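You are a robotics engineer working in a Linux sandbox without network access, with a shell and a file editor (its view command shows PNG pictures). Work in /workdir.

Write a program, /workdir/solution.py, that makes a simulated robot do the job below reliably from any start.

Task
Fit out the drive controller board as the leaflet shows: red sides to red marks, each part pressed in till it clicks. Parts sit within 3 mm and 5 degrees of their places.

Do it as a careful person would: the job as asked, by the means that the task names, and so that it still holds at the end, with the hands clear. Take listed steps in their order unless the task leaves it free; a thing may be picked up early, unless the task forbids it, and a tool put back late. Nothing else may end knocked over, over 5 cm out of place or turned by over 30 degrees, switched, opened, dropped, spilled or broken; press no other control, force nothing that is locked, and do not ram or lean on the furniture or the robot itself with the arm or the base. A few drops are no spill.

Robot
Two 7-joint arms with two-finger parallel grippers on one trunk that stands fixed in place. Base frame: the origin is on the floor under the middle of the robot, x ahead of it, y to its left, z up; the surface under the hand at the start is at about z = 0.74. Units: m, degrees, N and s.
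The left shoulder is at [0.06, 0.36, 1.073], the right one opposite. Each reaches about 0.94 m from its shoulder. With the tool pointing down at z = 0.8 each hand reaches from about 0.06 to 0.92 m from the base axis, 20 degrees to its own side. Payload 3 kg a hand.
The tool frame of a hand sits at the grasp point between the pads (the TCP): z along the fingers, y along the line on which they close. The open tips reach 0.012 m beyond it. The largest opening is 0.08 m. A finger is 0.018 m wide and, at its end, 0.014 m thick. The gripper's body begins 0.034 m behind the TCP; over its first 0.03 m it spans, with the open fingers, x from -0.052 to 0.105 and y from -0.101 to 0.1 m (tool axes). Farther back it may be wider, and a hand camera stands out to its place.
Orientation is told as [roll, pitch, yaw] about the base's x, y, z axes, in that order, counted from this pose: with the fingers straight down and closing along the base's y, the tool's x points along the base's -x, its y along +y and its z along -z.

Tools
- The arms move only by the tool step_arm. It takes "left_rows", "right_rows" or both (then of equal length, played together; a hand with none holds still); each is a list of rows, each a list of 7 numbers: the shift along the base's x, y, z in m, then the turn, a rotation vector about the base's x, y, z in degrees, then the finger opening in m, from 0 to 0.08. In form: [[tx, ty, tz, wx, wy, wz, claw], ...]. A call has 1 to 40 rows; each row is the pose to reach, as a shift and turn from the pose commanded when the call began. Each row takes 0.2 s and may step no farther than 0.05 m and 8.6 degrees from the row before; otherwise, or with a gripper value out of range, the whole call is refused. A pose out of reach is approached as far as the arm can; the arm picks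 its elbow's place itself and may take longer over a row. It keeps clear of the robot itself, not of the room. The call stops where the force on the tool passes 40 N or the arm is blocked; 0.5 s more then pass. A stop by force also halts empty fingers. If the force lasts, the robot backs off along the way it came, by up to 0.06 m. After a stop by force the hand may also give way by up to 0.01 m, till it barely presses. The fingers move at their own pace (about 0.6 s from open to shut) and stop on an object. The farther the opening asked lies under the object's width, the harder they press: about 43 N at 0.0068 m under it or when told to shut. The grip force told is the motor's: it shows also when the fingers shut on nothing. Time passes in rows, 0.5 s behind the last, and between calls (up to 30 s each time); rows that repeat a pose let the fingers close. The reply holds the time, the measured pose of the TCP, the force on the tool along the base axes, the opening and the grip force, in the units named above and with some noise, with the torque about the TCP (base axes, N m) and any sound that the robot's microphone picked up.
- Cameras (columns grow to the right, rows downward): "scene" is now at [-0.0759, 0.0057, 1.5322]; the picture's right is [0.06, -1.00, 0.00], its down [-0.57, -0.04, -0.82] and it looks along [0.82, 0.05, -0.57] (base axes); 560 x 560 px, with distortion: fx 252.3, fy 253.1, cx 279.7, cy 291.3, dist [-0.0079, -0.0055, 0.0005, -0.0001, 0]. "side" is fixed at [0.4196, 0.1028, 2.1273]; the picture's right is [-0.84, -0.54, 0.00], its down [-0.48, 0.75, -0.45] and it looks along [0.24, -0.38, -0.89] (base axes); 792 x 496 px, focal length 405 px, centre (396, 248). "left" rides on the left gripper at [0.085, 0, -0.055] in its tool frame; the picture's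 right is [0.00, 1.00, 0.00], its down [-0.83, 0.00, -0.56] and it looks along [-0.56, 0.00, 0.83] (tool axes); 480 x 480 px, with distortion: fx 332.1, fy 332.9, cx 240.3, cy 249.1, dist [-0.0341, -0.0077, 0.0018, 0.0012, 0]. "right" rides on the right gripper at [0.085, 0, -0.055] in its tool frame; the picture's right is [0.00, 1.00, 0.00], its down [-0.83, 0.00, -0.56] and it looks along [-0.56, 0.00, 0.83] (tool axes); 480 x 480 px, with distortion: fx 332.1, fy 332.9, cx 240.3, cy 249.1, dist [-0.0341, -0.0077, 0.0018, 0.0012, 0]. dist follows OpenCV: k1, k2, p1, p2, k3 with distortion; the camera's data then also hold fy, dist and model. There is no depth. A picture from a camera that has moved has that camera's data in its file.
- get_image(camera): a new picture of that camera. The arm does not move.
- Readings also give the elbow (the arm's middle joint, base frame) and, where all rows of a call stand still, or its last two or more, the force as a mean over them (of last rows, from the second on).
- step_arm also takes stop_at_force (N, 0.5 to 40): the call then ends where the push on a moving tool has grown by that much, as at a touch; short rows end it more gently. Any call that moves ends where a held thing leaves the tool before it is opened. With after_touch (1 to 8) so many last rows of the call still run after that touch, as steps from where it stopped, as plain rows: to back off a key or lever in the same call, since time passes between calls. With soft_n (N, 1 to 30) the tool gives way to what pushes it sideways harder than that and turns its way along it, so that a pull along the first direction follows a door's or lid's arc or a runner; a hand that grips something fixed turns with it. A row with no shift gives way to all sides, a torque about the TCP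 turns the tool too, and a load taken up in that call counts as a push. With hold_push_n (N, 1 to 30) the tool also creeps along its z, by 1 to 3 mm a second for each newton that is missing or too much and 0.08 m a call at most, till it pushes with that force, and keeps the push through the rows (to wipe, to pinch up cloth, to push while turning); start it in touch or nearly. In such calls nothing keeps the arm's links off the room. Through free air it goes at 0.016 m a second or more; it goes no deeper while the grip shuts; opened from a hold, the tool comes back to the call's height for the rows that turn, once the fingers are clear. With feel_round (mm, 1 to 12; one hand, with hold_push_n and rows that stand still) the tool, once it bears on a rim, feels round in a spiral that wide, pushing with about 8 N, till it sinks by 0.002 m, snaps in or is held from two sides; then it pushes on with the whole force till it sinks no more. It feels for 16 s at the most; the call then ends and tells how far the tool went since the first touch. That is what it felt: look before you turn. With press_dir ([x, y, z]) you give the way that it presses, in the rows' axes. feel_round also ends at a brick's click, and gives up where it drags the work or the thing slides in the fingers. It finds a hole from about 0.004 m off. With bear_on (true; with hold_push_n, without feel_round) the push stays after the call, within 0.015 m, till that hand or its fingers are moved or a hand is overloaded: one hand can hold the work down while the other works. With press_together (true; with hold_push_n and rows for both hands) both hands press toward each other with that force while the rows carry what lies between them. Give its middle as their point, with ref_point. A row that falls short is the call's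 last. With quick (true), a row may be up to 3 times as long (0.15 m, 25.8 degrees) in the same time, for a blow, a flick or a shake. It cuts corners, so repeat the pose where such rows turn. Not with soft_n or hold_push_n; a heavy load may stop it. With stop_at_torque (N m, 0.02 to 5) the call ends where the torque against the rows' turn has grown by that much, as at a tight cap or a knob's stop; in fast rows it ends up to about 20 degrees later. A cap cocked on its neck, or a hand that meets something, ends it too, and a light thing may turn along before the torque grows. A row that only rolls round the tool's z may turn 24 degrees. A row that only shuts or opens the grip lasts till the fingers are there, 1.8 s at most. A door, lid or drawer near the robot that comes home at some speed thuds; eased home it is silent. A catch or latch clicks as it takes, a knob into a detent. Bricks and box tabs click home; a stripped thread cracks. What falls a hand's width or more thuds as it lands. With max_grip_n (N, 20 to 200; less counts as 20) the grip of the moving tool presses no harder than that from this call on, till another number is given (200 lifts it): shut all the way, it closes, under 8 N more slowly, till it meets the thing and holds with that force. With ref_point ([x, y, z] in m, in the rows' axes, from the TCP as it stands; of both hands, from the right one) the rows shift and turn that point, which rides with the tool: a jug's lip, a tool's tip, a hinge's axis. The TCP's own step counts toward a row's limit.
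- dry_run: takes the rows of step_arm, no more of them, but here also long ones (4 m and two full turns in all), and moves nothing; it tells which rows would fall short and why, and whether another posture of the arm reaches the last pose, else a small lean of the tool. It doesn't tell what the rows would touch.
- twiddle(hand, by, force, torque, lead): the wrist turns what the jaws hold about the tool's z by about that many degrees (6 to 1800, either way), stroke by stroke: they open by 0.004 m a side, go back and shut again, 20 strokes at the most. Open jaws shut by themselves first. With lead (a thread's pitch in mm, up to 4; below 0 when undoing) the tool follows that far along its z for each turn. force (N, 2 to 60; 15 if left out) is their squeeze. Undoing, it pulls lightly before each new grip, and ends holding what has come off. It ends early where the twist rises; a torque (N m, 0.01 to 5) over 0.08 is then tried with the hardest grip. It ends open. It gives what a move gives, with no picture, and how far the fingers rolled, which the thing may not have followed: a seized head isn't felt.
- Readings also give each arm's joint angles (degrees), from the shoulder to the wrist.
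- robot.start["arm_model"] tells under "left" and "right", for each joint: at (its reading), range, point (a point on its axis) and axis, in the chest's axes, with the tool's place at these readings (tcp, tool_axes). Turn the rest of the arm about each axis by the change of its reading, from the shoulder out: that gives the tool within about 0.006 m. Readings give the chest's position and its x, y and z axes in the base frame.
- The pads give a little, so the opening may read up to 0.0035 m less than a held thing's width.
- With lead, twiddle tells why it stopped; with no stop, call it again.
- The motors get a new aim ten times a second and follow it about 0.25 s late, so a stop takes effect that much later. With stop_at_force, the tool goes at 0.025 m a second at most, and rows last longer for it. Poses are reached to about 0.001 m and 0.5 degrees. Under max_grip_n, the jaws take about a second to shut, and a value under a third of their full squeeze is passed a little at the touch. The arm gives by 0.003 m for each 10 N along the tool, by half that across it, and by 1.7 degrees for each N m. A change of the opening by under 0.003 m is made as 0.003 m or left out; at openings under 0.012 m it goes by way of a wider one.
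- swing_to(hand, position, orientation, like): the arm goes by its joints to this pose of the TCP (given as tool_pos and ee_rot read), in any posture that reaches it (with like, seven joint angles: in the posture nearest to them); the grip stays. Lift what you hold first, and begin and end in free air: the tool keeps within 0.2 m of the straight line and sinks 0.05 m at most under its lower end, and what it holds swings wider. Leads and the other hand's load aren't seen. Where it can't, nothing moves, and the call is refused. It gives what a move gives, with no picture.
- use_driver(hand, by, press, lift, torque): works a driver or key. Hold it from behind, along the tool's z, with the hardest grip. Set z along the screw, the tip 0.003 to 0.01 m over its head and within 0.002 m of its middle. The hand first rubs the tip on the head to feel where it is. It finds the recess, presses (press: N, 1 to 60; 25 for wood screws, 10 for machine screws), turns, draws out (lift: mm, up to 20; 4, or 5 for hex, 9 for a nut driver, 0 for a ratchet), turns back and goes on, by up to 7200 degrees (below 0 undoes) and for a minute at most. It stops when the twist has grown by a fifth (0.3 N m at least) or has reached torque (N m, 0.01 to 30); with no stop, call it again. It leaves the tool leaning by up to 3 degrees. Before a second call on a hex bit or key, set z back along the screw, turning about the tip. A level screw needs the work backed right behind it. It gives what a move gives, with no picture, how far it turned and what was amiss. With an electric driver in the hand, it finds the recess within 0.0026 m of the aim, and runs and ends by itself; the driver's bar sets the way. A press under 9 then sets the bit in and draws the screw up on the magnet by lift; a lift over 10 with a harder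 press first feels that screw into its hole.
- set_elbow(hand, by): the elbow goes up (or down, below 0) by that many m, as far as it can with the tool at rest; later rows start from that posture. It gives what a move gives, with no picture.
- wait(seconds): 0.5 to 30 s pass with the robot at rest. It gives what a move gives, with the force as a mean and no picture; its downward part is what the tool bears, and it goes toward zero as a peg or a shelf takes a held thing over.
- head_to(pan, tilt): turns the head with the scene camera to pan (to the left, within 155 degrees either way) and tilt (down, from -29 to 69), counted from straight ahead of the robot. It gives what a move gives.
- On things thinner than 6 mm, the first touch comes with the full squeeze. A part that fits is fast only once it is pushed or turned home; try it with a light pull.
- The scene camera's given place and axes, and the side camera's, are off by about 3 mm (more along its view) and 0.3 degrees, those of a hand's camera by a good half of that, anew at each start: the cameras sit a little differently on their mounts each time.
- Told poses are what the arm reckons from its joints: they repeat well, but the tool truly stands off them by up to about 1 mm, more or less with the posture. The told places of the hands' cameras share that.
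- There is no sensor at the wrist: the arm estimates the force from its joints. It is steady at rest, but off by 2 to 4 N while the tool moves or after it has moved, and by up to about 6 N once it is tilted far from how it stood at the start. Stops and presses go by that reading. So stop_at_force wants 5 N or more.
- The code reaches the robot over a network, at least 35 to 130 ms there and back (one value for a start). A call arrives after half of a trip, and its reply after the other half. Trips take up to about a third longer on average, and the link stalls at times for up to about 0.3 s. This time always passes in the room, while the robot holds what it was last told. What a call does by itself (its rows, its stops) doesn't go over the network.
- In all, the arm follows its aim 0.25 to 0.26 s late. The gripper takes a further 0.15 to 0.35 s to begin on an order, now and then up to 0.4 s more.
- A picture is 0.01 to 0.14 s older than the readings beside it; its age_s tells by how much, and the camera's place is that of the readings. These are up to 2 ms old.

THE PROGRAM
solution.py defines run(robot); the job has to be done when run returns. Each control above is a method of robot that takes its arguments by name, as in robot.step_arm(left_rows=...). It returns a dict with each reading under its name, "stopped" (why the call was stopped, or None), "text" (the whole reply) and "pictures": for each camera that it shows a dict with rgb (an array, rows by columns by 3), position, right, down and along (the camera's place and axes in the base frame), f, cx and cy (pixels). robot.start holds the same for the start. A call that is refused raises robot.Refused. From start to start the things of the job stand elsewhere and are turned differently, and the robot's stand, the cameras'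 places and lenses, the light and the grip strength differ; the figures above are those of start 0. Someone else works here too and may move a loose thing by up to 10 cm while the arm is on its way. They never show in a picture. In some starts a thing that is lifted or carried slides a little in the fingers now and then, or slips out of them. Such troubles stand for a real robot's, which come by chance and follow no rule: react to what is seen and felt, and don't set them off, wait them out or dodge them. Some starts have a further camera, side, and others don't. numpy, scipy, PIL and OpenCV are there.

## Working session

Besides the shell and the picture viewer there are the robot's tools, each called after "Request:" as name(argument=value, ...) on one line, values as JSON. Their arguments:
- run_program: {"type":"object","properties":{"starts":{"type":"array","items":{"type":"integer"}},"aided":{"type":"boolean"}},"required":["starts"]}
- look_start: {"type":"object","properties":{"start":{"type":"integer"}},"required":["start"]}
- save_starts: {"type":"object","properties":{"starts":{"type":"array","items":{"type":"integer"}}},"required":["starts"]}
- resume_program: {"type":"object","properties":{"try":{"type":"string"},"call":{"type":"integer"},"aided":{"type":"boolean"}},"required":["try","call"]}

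Start 0 reads:
time_s: 0.0
left_tool_pos: [0.4981, 0.1767, 1.0015]
left_ee_rot: [0.0, 0.0, -0.1]
left_contact_force: [0.0, 0.0, 0.0]
left_ft_torque: [0.0, 0.0, 0.0]
left_finger_gap: 0.0799
left_grip_force: 0.0
left_joint angles: [17.2, -7.3, 5.4, 138.0, 0.9, 49.3, 21.9]
left_elbow: [0.098, 0.34, 1.3972]
right_tool_pos: [0.5378, -0.2324, 1.0102]
right_ee_rot: [0.0, -0.1, 0.0]
right_contact_force: [0.0, 0.0, 0.0]
right_ft_torque: [0.0, 0.0, 0.0]
right_finger_gap: 0.0799
right_grip_force: 0.1
right_joint angles: [9.7, -4.8, 5.2, 133.7, 0.5, 50.9, 14.5]
right_elbow: [0.113, -0.3429, 1.3949]
chest position: [0.0001, 0.0001, 1.073]
chest axes: [[1.0, -0.0004, 0.0], [0.0004, 1.0, 0.0], [0.0, 0.0, 1.0]]
head pan, tilt: [3.7, 34.7]
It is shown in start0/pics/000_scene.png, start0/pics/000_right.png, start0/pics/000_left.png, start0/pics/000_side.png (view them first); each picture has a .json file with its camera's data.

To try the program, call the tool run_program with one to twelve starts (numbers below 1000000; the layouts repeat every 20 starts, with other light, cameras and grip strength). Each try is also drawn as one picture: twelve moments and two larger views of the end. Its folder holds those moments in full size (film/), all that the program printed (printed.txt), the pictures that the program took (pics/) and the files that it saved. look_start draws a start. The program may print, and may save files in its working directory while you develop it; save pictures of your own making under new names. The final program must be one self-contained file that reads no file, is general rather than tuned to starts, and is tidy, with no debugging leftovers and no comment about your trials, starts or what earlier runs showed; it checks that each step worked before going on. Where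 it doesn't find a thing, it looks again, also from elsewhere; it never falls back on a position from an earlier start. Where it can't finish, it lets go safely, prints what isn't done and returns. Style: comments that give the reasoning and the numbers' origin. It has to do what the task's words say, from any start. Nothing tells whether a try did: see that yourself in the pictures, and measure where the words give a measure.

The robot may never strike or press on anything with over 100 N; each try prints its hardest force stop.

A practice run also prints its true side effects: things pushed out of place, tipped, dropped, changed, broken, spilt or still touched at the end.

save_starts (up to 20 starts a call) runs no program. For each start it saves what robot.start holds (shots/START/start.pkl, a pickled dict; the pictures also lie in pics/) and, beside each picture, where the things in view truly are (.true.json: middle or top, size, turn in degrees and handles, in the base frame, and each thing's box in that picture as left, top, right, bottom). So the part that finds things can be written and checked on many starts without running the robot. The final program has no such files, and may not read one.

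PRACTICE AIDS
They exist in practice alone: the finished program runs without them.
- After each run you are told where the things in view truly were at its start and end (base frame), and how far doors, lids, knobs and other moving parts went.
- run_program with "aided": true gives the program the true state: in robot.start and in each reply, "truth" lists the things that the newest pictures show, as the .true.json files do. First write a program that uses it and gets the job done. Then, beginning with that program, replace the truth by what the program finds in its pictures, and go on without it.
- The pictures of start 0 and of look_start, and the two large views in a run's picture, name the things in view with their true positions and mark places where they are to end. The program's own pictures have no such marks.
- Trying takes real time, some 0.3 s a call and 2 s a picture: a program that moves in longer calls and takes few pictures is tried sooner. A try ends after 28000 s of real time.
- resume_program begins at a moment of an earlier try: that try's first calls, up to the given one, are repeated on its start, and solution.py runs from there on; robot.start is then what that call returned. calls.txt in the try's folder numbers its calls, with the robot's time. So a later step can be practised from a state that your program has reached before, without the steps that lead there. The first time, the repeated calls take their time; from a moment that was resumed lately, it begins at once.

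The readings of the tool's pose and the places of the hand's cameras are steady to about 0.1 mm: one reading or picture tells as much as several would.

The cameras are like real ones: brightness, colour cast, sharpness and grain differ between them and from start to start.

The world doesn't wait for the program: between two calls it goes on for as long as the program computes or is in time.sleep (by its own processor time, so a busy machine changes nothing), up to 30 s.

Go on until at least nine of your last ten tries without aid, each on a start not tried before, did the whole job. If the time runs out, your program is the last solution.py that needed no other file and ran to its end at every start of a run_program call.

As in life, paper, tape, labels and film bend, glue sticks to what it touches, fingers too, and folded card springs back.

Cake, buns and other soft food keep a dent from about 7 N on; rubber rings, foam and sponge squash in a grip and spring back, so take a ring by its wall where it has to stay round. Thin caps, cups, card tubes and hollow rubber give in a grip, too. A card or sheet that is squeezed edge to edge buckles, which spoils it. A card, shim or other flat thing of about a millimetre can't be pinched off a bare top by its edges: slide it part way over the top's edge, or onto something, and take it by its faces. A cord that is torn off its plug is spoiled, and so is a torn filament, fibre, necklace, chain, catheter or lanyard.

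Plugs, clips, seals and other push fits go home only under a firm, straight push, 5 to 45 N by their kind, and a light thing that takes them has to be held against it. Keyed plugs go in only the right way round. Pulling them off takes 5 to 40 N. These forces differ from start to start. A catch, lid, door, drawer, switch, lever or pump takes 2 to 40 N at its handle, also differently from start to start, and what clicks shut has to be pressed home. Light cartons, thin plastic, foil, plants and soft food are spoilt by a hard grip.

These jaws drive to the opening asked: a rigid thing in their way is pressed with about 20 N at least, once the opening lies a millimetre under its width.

```bash
cd /workdir; ls -laR . | head -50; cat start0/pics/*.json
```

```text
.:
total 16
drwxr-xr-x  4 agent agent 4096 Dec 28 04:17 .
drwxr-xr-x 22 root  root  4096 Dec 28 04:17 ..
drwxr-xr-x  2 agent agent 4096 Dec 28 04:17 pics
drwxr-xr-x  3 agent agent 4096 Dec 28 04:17 start0

./pics:
total 8
drwxr-xr-x 2 agent agent 4096 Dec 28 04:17 .
drwxr-xr-x 4 agent agent 4096 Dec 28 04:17 ..

./start0:
total 12
drwxr-xr-x 3 agent agent 4096 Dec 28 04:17 .
drwxr-xr-x 4 agent agent 4096 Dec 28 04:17 ..
drwxr-xr-x 2 agent agent 4096 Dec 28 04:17 pics

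./start0/pics:
total 1548
drwxr-xr-x 2 agent agent   4096 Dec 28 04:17 .
drwxr-xr-x 3 agent agent   4096 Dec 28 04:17 ..
-rw-r--r-- 1 agent agent    275 Jan  1  1970 000_left.json
-rw-r--r-- 1 agent agent 294092 Jan  1  1970 000_left.png
-rw-r--r-- 1 agent agent    276 Jan  1  1970 000_right.json
-rw-r--r-- 1 agent agent 259783 Jan  1  1970 000_right.png
-rw-r--r-- 1 agent agent    278 Jan  1  1970 000_scene.json
-rw-r--r-- 1 agent agent 383538 Jan  1  1970 000_scene.png
-rw-r--r-- 1 agent agent    199 Jan  1  1970 000_side.json
-rw-r--r-- 1 agent agent 617050 Jan  1  1970 000_side.png
{"position": [0.414, 0.1761, 1.0562], "right": [0.0009, 1.0, -0.0007], "down": [0.8274, -0.0003, 0.5617], "along": [0.5617, -0.0011, -0.8273], "f": 332.1, "cx": 240.3, "cy": 249.1, "fy": 332.9, "dist": [-0.0341, -0.0077, 0.0018, 0.0012, 0], "model": "radial", "age_s": 0.051}{"position": [0.4542, -0.2321, 1.0651], "right": [-0.0013, 1.0, -0.0005], "down": [0.8265, 0.0013, 0.5629], "along": [0.5629, 0.0003, -0.8266], "f": 332.1, "cx": 240.3, "cy": 249.1, "fy": 332.9, "dist": [-0.0341, -0.0077, 0.0018, 0.0012, 0], "model": "radial", "age_s": 0.043}{"position": [-0.0759, 0.0057, 1.5322], "right": [0.0636, -0.998, 0.0], "down": [-0.5685, -0.0363, -0.8219], "along": [0.8202, 0.0523, -0.5697], "f": 252.3, "cx": 279.7, "cy": 291.3, "fy": 253.1, "dist": [-0.0079, -0.0055, 0.0005, -0.0001, 0], "model": "radial", "age_s": 0.051}{"position": [0.4196, 0.1028, 2.1273], "right": [-0.8447, -0.5353, 0.0], "down": [-0.4771, 0.7529, -0.4533], "along": [0.2427, -0.3829, -0.8914], "f": 404.8, "cx": 396.0, "cy": 248.0, "age_s": 0.045}
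```

View /workdir/start0/pics/000_scene.png

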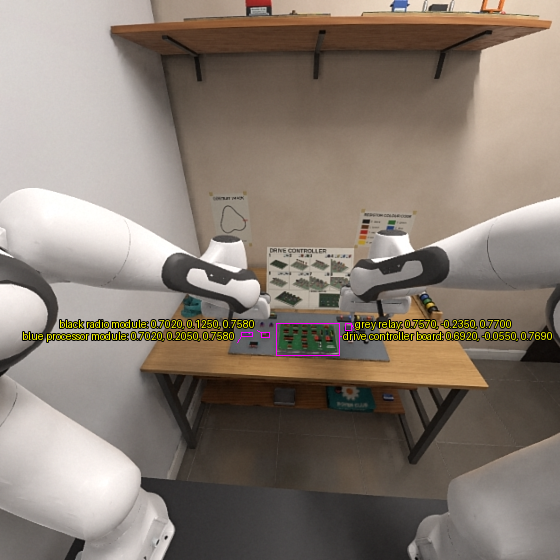

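View /workdir/start0/pics/000_right.png

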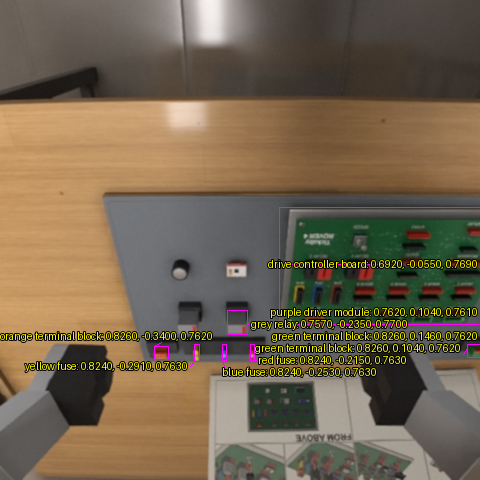

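View /workdir/start0/pics/000_left.png

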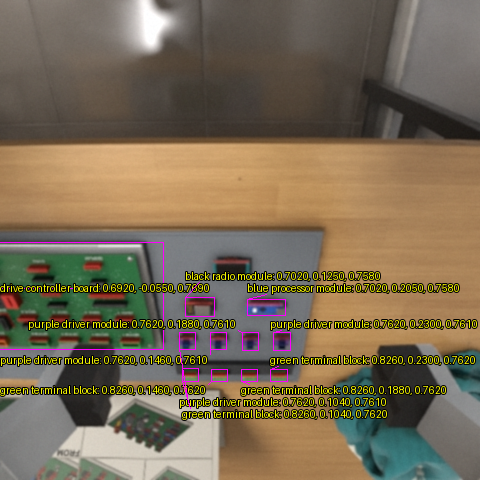

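View /workdir/start0/pics/000_side.png

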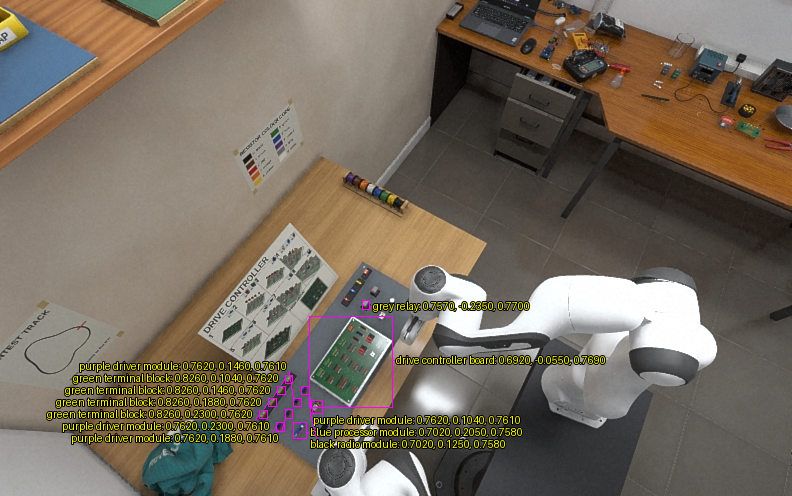

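Request:
save_starts(starts=[0,1,2,3,4,5,6,7,8,9,10,11,12,13,14,15,16,17,18,19])

```text
shots/0: start.pkl, pics/000_scene.true.json, pics/000_right.true.json, pics/000_left.true.json, pics/000_side.true.json
shots/1: start.pkl, pics/000_scene.true.json, pics/000_right.true.json, pics/000_left.true.json, pics/000_side.true.json
shots/2: start.pkl, pics/000_scene.true.json, pics/000_right.true.json, pics/000_left.true.json, pics/000_side.true.json
shots/3: start.pkl, pics/000_scene.true.json, pics/000_right.true.json, pics/000_left.true.json, pics/000_side.true.json
shots/4: start.pkl, pics/000_scene.true.json, pics/000_right.true.json, pics/000_left.true.json, pics/000_side.true.json
shots/5: start.pkl, pics/000_scene.true.json, pics/000_right.true.json, pics/000_left.true.json, pics/000_side.true.json
shots/6: start.pkl, pics/000_scene.true.json, pics/000_right.true.json, pics/000_left.true.json, pics/000_side.true.json
shots/7: start.pkl, pics/000_scene.true.json, pics/000_right.true.json, pics/000_left.true.json, pics/000_side.true.json
shots/8: start.pkl, pics/000_scene.true.json, pics/000_right.true.json, pics/000_left.true.json, pics/000_side.true.json
shots/9: start.pkl, pics/000_scene.true.json, pics/000_right.true.json, pics/000_left.true.json, pics/000_side.true.json
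shots/10: start.pkl, pics/000_scene.true.json, pics/000_right.true.json, pics/000_left.true.json, pics/000_side.true.json
shots/11: start.pkl, pics/000_scene.true.json, pics/000_right.true.json, pics/000_left.true.json, pics/000_side.true.json
shots/12: start.pkl, pics/000_scene.true.json, pics/000_right.true.json, pics/000_left.true.json, pics/000_side.true.json
shots/13: start.pkl, pics/000_scene.true.json, pics/000_right.true.json, pics/000_left.true.json, pics/000_side.true.json
shots/14: start.pkl, pics/000_scene.true.json, pics/000_right.true.json, pics/000_left.true.json, pics/000_side.true.json
shots/15: start.pkl, pics/000_scene.true.json, pics/000_right.true.json, pics/000_left.true.json, pics/000_side.true.json
shots/16: start.pkl, pics/000_scene.true.json, pics/000_right.true.json, pics/000_left.true.json, pics/000_side.true.json
shots/17: start.pkl, pics/000_scene.true.json, pics/000_right.true.json, pics/000_left.true.json, pics/000_side.true.json
shots/18: start.pkl, pics/000_scene.true.json, pics/000_right.true.json, pics/000_left.true.json, pics/000_side.true.json
shots/19: start.pkl, pics/000_scene.true.json, pics/000_right.true.json, pics/000_left.true.json, pics/000_side.true.json
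```

```bash
cd /workdir; nproc; free -g; python3 -c "
import sys,numpy,scipy,cv2,PIL;print(sys.version,numpy.__version__,scipy.__version__,cv2.__version__,PIL.__version__)"; pip list 2>/dev/null; ls -R shots | head -40
```

```text
2
               total        used        free      shared  buff/cache   available
Mem:               3           0           3           0           0           3
Swap:              0           0           0
3.13.15 (main, Aug  5 2026, 12:25:43) [GCC 15.3.0] 2.3.5 1.16.1 4.12.0 12.3.0
shots:
0
1
10
11
12
13
14
15
16
17
18
19
2
3
4
5
6
7
8
9

shots/0:
pics
start.pkl

shots/0/pics:
000_left.json
000_left.png
000_left.true.json
000_right.json
000_right.png
000_right.true.json
000_scene.json
000_scene.png
000_scene.true.json
000_side.json
000_side.png
000_side.true.json
```

```bash
cd /workdir; python3 -c "
import pickle,json
s=pickle.load(open('shots/0/start.pkl','rb'))
for k,v in s.items():
    if k=='pictures':
        for c,p in v.items(): print(c,{a:(b if a!='rgb' else b.shape) for a,b in p.items()})
    else: print(k,':',v)
"; for f in shots/0/pics/*.true.json; do echo $f; cat $f; echo; done
```

```text
stopped : None
text : time_s: 0.0
left_tool_pos: [0.4981, 0.1767, 1.0015]
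left_ee_rot: [0.0, 0.0, -0.1]
left_contact_force: [0.0, 0.0, 0.0]
left_ft_torque: [0.0, 0.0, 0.0]
left_finger_gap: 0.0799
left_grip_force: 0.0
left_joint angles: [17.2, -7.3, 5.4, 138.0, 0.9, 49.3, 21.9]
left_elbow: [0.098, 0.34, 1.3972]
right_tool_pos: [0.5378, -0.2324, 1.0102]
right_ee_rot: [0.0, -0.1, 0.0]
right_contact_force: [0.0, 0.0, 0.0]
right_ft_torque: [0.0, 0.0, 0.0]
right_finger_gap: 0.0799
right_grip_force: 0.1
right_joint angles: [9.7, -4.8, 5.2, 133.7, 0.5, 50.9, 14.5]
right_elbow: [0.113, -0.3429, 1.3949]
chest position: [0.0001, 0.0001, 1.073]
chest axes: [[1.0, -0.0004, 0.0], [0.0004, 1.0, 0.0], [0.0, 0.0, 1.0]]
head pan, tilt: [3.7, 34.7]
time_s : 0.0
left_tool_pos : [0.4981, 0.1767, 1.0015]
left_ee_rot : [0.0, 0.0, -0.1]
left_contact_force : [0.0, 0.0, 0.0]
left_ft_torque : [0.0, 0.0, 0.0]
left_finger_gap : 0.0799
left_grip_force : 0.0
left_joint angles : [17.2, -7.3, 5.4, 138.0, 0.9, 49.3, 21.9]
left_elbow : [0.098, 0.34, 1.3972]
right_tool_pos : [0.5378, -0.2324, 1.0102]
right_ee_rot : [0.0, -0.1, 0.0]
right_contact_force : [0.0, 0.0, 0.0]
right_ft_torque : [0.0, 0.0, 0.0]
right_finger_gap : 0.0799
right_grip_force : 0.1
right_joint angles : [9.7, -4.8, 5.2, 133.7, 0.5, 50.9, 14.5]
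right_elbow : [0.113, -0.3429, 1.3949]
chest position : [0.0001, 0.0001, 1.073]
chest axes : [[1.0, -0.0004, 0.0], [0.0004, 1.0, 0.0], [0.0, 0.0, 1.0]]
head pan, tilt : [3.7, 34.7]
scene {'position': array([-0.0759,  0.0057,  1.5322]), 'right': array([ 0.0636, -0.998 ,  0.    ]), 'down': array([-0.5685, -0.0363, -0.8219]), 'along': array([ 0.8202,  0.0523, -0.5697]), 'f': 252.3, 'cx': 279.7, 'cy': 291.3, 'fy': 253.1, 'dist': array([-0.0079, -0.0055,  0.0005, -0.0001,  0.    ]), 'model': 'radial', 'age_s': 0.051, 'rgb': (560, 560, 3)}
right {'position': array([ 0.4542, -0.2321,  1.0651]), 'right': array([-1.3e-03,  1.0e+00, -5.0e-04]), 'down': array([0.8265, 0.0013, 0.5629]), 'along': array([ 5.629e-01,  3.000e-04, -8.266e-01]), 'f': 332.1, 'cx': 240.3, 'cy': 249.1, 'fy': 332.9, 'dist': array([-0.0341, -0.0077,  0.0018,  0.0012,  0.    ]), 'model': 'radial', 'age_s': 0.043, 'rgb': (480, 480, 3)}
left {'position': array([0.414 , 0.1761, 1.0562]), 'right': array([ 9.e-04,  1.e+00, -7.e-04]), 'down': array([ 8.274e-01, -3.000e-04,  5.617e-01]), 'along': array([ 0.5617, -0.0011, -0.8273]), 'f': 332.1, 'cx': 240.3, 'cy': 249.1, 'fy': 332.9, 'dist': array([-0.0341, -0.0077,  0.0018,  0.0012,  0.    ]), 'model': 'radial', 'age_s': 0.051, 'rgb': (480, 480, 3)}
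side {'position': array([0.4196, 0.1028, 2.1273]), 'right': array([-0.8447, -0.5353,  0.    ]), 'down': array([-0.4771,  0.7529, -0.4533]), 'along': array([ 0.2427, -0.3829, -0.8914]), 'f': 404.8, 'cx': 396.0, 'cy': 248.0, 'age_s': 0.045, 'rgb': (496, 792, 3)}
arm_model : {'left': {'at': [17.23, -7.25, 5.4, 137.98, 0.91, 49.25, 21.91], 'range': [[-164.0, 164.0], [-99.0, 99.0], [-164.0, 164.0], [6.0, 174.0], [-164.0, 164.0], [-33.0, 179.0], [-209.0, 119.0]], 'point': [[0.06, 0.36, 0.0], [0.06, 0.36, 0.0], [0.0219, 0.3718, 0.3135], [0.0974, 0.3403, 0.3238], [0.4166, 0.2099, 0.1357], [0.4166, 0.2099, 0.1357], [0.4982, 0.177, 0.0287]], 'axis': [[0.0, 0.0, -1.0], [0.2961, 0.9551, 0.0], [0.1206, -0.0374, -0.992], [0.384, 0.9232, 0.0119], [-0.7024, 0.2838, 0.6528], [0.3745, 0.9272, -0.0002], [0.0001, 0.0001, 1.0]], 'slides': [False, False, False, False, False, False, False], 'tcp': [0.4982, 0.1769, -0.0713], 'tool_axes': [[-1.0, 0.0014, 0.0001], [0.0014, 1.0, -0.0001], [-0.0001, -0.0001, -1.0]]}, 'right': {'at': [9.75, -4.77, 5.19, 133.73, 0.52, 50.95, 14.54], 'range': [[-164.0, 164.0], [-99.0, 99.0], [-164.0, 164.0], [6.0, 174.0], [-164.0, 164.0], [-33.0, 179.0], [-209.0, 119.0]], 'point': [[0.06, -0.36, 0.0], [0.06, -0.36, 0.0], [0.0341, -0.3645, 0.3149], [0.1135, -0.3432, 0.3217], [0.4525, -0.2543, 0.1443], [0.4525, -0.2543, 0.1443], [0.5378, -0.2321, 0.0374]], 'axis': [[0.0, 0.0, 1.0], [-0.1693, 0.9856, 0.0], [-0.082, -0.0141, 0.9965], [-0.2575, 0.9663, -0.0075], [0.7524, 0.1956, -0.629], [-0.2519, 0.9677, -0.0004], [0.0014, -0.0001, -1.0]], 'slides': [False, False, False, False, False, False, False], 'tcp': [0.5379, -0.2321, -0.0626], 'tool_axes': [[-1.0, -0.0008, -0.0014], [-0.0008, 1.0, -0.0001], [0.0014, -0.0001, -1.0]]}}
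shots/0/pics/000_left.true.json
{"time_s": 0.0, "things": [{"name": "drive controller board", "centre": [0.692, -0.055, 0.769], "size": [0.25, 0.166, 0.037], "yaw": -90.0, "tilt": 0, "foot_top_z": [0.751, 0.788], "box": [-18, 242, 163, 349]}, {"name": "purple driver module", "centre": [0.762, 0.23, 0.761], "size": [0.02, 0.015, 0.019], "yaw": -90.0, "tilt": 0, "foot_top_z": [0.751, 0.77], "box": [273, 332, 290, 350]}, {"name": "green terminal block", "centre": [0.826, 0.23, 0.762], "size": [0.021, 0.012, 0.02], "yaw": -90.0, "tilt": 2, "foot_top_z": [0.752, 0.772], "box": [270, 369, 287, 381]}, {"name": "purple driver module", "centre": [0.762, 0.188, 0.761], "size": [0.02, 0.015, 0.019], "yaw": -90.0, "tilt": 0, "foot_top_z": [0.751, 0.77], "box": [242, 332, 258, 350]}, {"name": "green terminal block", "centre": [0.826, 0.188, 0.762], "size": [0.021, 0.012, 0.02], "yaw": -90.0, "tilt": 2, "foot_top_z": [0.752, 0.772], "box": [241, 369, 257, 381]}, {"name": "purple driver module", "centre": [0.762, 0.146, 0.761], "size": [0.02, 0.015, 0.019], "yaw": -90.0, "tilt": 0, "foot_top_z": [0.751, 0.77], "box": [210, 332, 226, 349]}, {"name": "green terminal block", "centre": [0.826, 0.146, 0.762], "size": [0.021, 0.012, 0.02], "yaw": -90.0, "tilt": 2, "foot_top_z": [0.752, 0.772], "box": [211, 369, 227, 381]}, {"name": "purple driver module", "centre": [0.762, 0.104, 0.761], "size": [0.02, 0.015, 0.019], "yaw": -90.0, "tilt": 0, "foot_top_z": [0.751, 0.77], "box": [179, 332, 195, 349]}, {"name": "green terminal block", "centre": [0.826, 0.104, 0.762], "size": [0.021, 0.012, 0.02], "yaw": -90.0, "tilt": 2, "foot_top_z": [0.752, 0.772], "box": [182, 368, 198, 381]}, {"name": "orange terminal block", "centre": [0.826, -0.34, 0.762], "size": [0.016, 0.012, 0.02], "yaw": -90.0, "tilt":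 2, "foot_top_z": [0.752, 0.772]}, {"name": "red fuse", "centre": [0.824, -0.215, 0.763], "size": [0.005, 0.019, 0.019], "yaw": -90.0, "tilt": 0, "foot_top_z": [0.753, 0.773]}, {"name": "blue fuse", "centre": [0.824, -0.253, 0.763], "size": [0.005, 0.019, 0.019], "yaw": -90.0, "tilt": 0, "foot_top_z": [0.753, 0.773]}, {"name": "yellow fuse", "centre": [0.824, -0.291, 0.763], "size": [0.005, 0.019, 0.019], "yaw": -90.0, "tilt": 0, "foot_top_z": [0.753, 0.773]}, {"name": "blue processor module", "centre": [0.702, 0.205, 0.758], "size": [0.046, 0.018, 0.014], "yaw": -90.0, "tilt": 0, "foot_top_z": [0.751, 0.765], "box": [247, 299, 285, 315]}, {"name": "black radio module", "centre": [0.702, 0.125, 0.758], "size": [0.034, 0.022, 0.013], "yaw": -90.0, "tilt": 0, "foot_top_z": [0.751, 0.764], "box": [185, 297, 214, 316]}, {"name": "grey relay", "centre": [0.757, -0.235, 0.77], "size": [0.023, 0.016, 0.034], "yaw": -90.0, "tilt": 0, "foot_top_z": [0.753, 0.787]}]}
shots/0/pics/000_right.true.json
{"time_s": 0.0, "things": [{"name": "drive controller board", "centre": [0.692, -0.055, 0.769], "size": [0.25, 0.166, 0.037], "yaw": -90.0, "tilt": 0, "foot_top_z": [0.751, 0.788], "box": [279, 207, 500, 324]}, {"name": "purple driver module", "centre": [0.762, 0.23, 0.761], "size": [0.02, 0.015, 0.019], "yaw": -90.0, "tilt": 0, "foot_top_z": [0.751, 0.77]}, {"name": "green terminal block", "centre": [0.826, 0.23, 0.762], "size": [0.021, 0.012, 0.02], "yaw": -90.0, "tilt": 2, "foot_top_z": [0.752, 0.772]}, {"name": "purple driver module", "centre": [0.762, 0.188, 0.761], "size": [0.02, 0.015, 0.019], "yaw": -90.0, "tilt": 0, "foot_top_z": [0.751, 0.77]}, {"name": "green terminal block", "centre": [0.826, 0.188, 0.762], "size": [0.021, 0.012, 0.02], "yaw": -90.0, "tilt": 2, "foot_top_z":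 [0.752, 0.772]}, {"name": "purple driver module", "centre": [0.762, 0.146, 0.761], "size": [0.02, 0.015, 0.019], "yaw": -90.0, "tilt": 0, "foot_top_z": [0.751, 0.77]}, {"name": "green terminal block", "centre": [0.826, 0.146, 0.762], "size": [0.021, 0.012, 0.02], "yaw": -90.0, "tilt": 2, "foot_top_z": [0.752, 0.772], "box": [495, 344, 499, 355]}, {"name": "purple driver module", "centre": [0.762, 0.104, 0.761], "size": [0.02, 0.015, 0.019], "yaw": -90.0, "tilt": 0, "foot_top_z": [0.751, 0.77], "box": [482, 306, 500, 323]}, {"name": "green terminal block", "centre": [0.826, 0.104, 0.762], "size": [0.021, 0.012, 0.02], "yaw": -90.0, "tilt": 2, "foot_top_z": [0.752, 0.772], "box": [467, 344, 489, 357]}, {"name": "orange terminal block", "centre": [0.826, -0.34, 0.762], "size": [0.016, 0.012, 0.02], "yaw": -90.0, "tilt": 2, "foot_top_z": [0.752, 0.772], "box": [154, 346, 168, 359]}, {"name": "red fuse", "centre": [0.824, -0.215, 0.763], "size": [0.005, 0.019, 0.019], "yaw": -90.0, "tilt": 0, "foot_top_z": [0.753, 0.773], "box": [250, 344, 254, 360]}, {"name": "blue fuse", "centre": [0.824, -0.253, 0.763], "size": [0.005, 0.019, 0.019], "yaw": -90.0, "tilt": 0, "foot_top_z": [0.753, 0.773], "box": [222, 344, 226, 360]}, {"name": "yellow fuse", "centre": [0.824, -0.291, 0.763], "size": [0.005, 0.019, 0.019], "yaw": -90.0, "tilt": 0, "foot_top_z": [0.753, 0.773], "box": [194, 344, 199, 361]}, {"name": "blue processor module", "centre": [0.702, 0.205, 0.758], "size": [0.046, 0.018, 0.014], "yaw": -90.0, "tilt": 0, "foot_top_z": [0.751, 0.765]}, {"name": "black radio module", "centre": [0.702, 0.125, 0.758], "size": [0.034, 0.022, 0.013], "yaw": -90.0, "tilt": 0, "foot_top_z": [0.751, 0.764]}, {"name": "grey relay", "centre": [0.757, -0.235, 0.77], "size": [0.023, 0.016, 0.034],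 "yaw": -90.0, "tilt": 0, "foot_top_z": [0.753, 0.787], "box": [227, 310, 247, 334]}]}
shots/0/pics/000_scene.true.json
{"time_s": 0.0, "things": [{"name": "drive controller board", "centre": [0.692, -0.055, 0.769], "size": [0.25, 0.166, 0.037], "yaw": -90.0, "tilt": 0, "foot_top_z": [0.751, 0.788], "box": [276, 323, 339, 355]}, {"name": "purple driver module", "centre": [0.762, 0.23, 0.761], "size": [0.02, 0.015, 0.019], "yaw": -90.0, "tilt": 0, "foot_top_z": [0.751, 0.77]}, {"name": "green terminal block", "centre": [0.826, 0.23, 0.762], "size": [0.021, 0.012, 0.02], "yaw": -90.0, "tilt": 2, "foot_top_z": [0.752, 0.772]}, {"name": "purple driver module", "centre": [0.762, 0.188, 0.761], "size": [0.02, 0.015, 0.019], "yaw": -90.0, "tilt": 0, "foot_top_z": [0.751, 0.77]}, {"name": "green terminal block", "centre": [0.826, 0.188, 0.762], "size": [0.021, 0.012, 0.02], "yaw": -90.0, "tilt": 2, "foot_top_z": [0.752, 0.772]}, {"name": "purple driver module", "centre": [0.762, 0.146, 0.761], "size": [0.02, 0.015, 0.019], "yaw": -90.0, "tilt": 0, "foot_top_z": [0.751, 0.77]}, {"name": "green terminal block", "centre": [0.826, 0.146, 0.762], "size": [0.021, 0.012, 0.02], "yaw": -90.0, "tilt": 2, "foot_top_z": [0.752, 0.772]}, {"name": "purple driver module", "centre": [0.762, 0.104, 0.761], "size": [0.02, 0.015, 0.019], "yaw": -90.0, "tilt": 0, "foot_top_z": [0.751, 0.77]}, {"name": "green terminal block", "centre": [0.826, 0.104, 0.762], "size": [0.021, 0.012, 0.02], "yaw": -90.0, "tilt": 2, "foot_top_z": [0.752, 0.772]}, {"name": "orange terminal block", "centre": [0.826, -0.34, 0.762], "size": [0.016, 0.012, 0.02], "yaw": -90.0, "tilt": 2, "foot_top_z": [0.752, 0.772]}, {"name": "red fuse", "centre": [0.824, -0.215, 0.763], "size": [0.005, 0.019, 0.019], "yaw": -90.0, "tilt":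 0, "foot_top_z": [0.753, 0.773]}, {"name": "blue fuse", "centre": [0.824, -0.253, 0.763], "size": [0.005, 0.019, 0.019], "yaw": -90.0, "tilt": 0, "foot_top_z": [0.753, 0.773]}, {"name": "yellow fuse", "centre": [0.824, -0.291, 0.763], "size": [0.005, 0.019, 0.019], "yaw": -90.0, "tilt": 0, "foot_top_z": [0.753, 0.773]}, {"name": "blue processor module", "centre": [0.702, 0.205, 0.758], "size": [0.046, 0.018, 0.014], "yaw": -90.0, "tilt": 0, "foot_top_z": [0.751, 0.765], "box": [241, 332, 252, 336]}, {"name": "black radio module", "centre": [0.702, 0.125, 0.758], "size": [0.034, 0.022, 0.013], "yaw": -90.0, "tilt": 0, "foot_top_z": [0.751, 0.764], "box": [261, 332, 269, 337]}, {"name": "grey relay", "centre": [0.757, -0.235, 0.77], "size": [0.023, 0.016, 0.034], "yaw": -90.0, "tilt": 0, "foot_top_z": [0.753, 0.787], "box": [345, 323, 351, 330]}]}
shots/0/pics/000_side.true.json
{"time_s": 0.0, "things": [{"name": "drive controller board", "centre": [0.692, -0.055, 0.769], "size": [0.25, 0.166, 0.037], "yaw": -90.0, "tilt": 0, "foot_top_z": [0.751, 0.788], "box": [309, 316, 392, 407]}, {"name": "purple driver module", "centre": [0.762, 0.23, 0.761], "size": [0.02, 0.015, 0.019], "yaw": -90.0, "tilt": 0, "foot_top_z": [0.751, 0.77], "box": [276, 422, 284, 431]}, {"name": "green terminal block", "centre": [0.826, 0.23, 0.762], "size": [0.021, 0.012, 0.02], "yaw": -90.0, "tilt": 2, "foot_top_z": [0.752, 0.772], "box": [259, 410, 267, 418]}, {"name": "purple driver module", "centre": [0.762, 0.188, 0.761], "size": [0.02, 0.015, 0.019], "yaw": -90.0, "tilt": 0, "foot_top_z": [0.751, 0.77], "box": [285, 409, 292, 418]}, {"name": "green terminal block", "centre": [0.826, 0.188, 0.762], "size": [0.021, 0.012, 0.02], "yaw": -90.0, "tilt": 2, "foot_top_z": [0.752, 0.772], "box": [268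, 398, 276, 406]}, {"name": "purple driver module", "centre": [0.762, 0.146, 0.761], "size": [0.02, 0.015, 0.019], "yaw": -90.0, "tilt": 0, "foot_top_z": [0.751, 0.77], "box": [293, 398, 301, 406]}, {"name": "green terminal block", "centre": [0.826, 0.146, 0.762], "size": [0.021, 0.012, 0.02], "yaw": -90.0, "tilt": 2, "foot_top_z": [0.752, 0.772], "box": [277, 386, 285, 394]}, {"name": "purple driver module", "centre": [0.762, 0.104, 0.761], "size": [0.02, 0.015, 0.019], "yaw": -90.0, "tilt": 0, "foot_top_z": [0.751, 0.77], "box": [301, 386, 309, 394]}, {"name": "green terminal block", "centre": [0.826, 0.104, 0.762], "size": [0.021, 0.012, 0.02], "yaw": -90.0, "tilt": 2, "foot_top_z": [0.752, 0.772], "box": [285, 375, 292, 383]}, {"name": "orange terminal block", "centre": [0.826, -0.34, 0.762], "size": [0.016, 0.012, 0.02], "yaw": -90.0, "tilt": 2, "foot_top_z": [0.752, 0.772]}, {"name": "red fuse", "centre": [0.824, -0.215, 0.763], "size": [0.005, 0.019, 0.019], "yaw": -90.0, "tilt": 0, "foot_top_z": [0.753, 0.773]}, {"name": "blue fuse", "centre": [0.824, -0.253, 0.763], "size": [0.005, 0.019, 0.019], "yaw": -90.0, "tilt": 0, "foot_top_z": [0.753, 0.773]}, {"name": "yellow fuse", "centre": [0.824, -0.291, 0.763], "size": [0.005, 0.019, 0.019], "yaw": -90.0, "tilt": 0, "foot_top_z": [0.753, 0.773]}, {"name": "blue processor module", "centre": [0.702, 0.205, 0.758], "size": [0.046, 0.018, 0.014], "yaw": -90.0, "tilt": 0, "foot_top_z": [0.751, 0.765], "box": [293, 422, 306, 438]}, {"name": "black radio module", "centre": [0.702, 0.125, 0.758], "size": [0.034, 0.022, 0.013], "yaw": -90.0, "tilt": 0, "foot_top_z": [0.751, 0.764], "box": [310, 400, 322, 413]}, {"name": "grey relay", "centre": [0.757, -0.235, 0.77], "size": [0.023, 0.016, 0.034], "yaw": -90.0, "tilt": 0, "foot_top_z":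 [0.753, 0.787], "box": [362, 300, 369, 309]}]}
```

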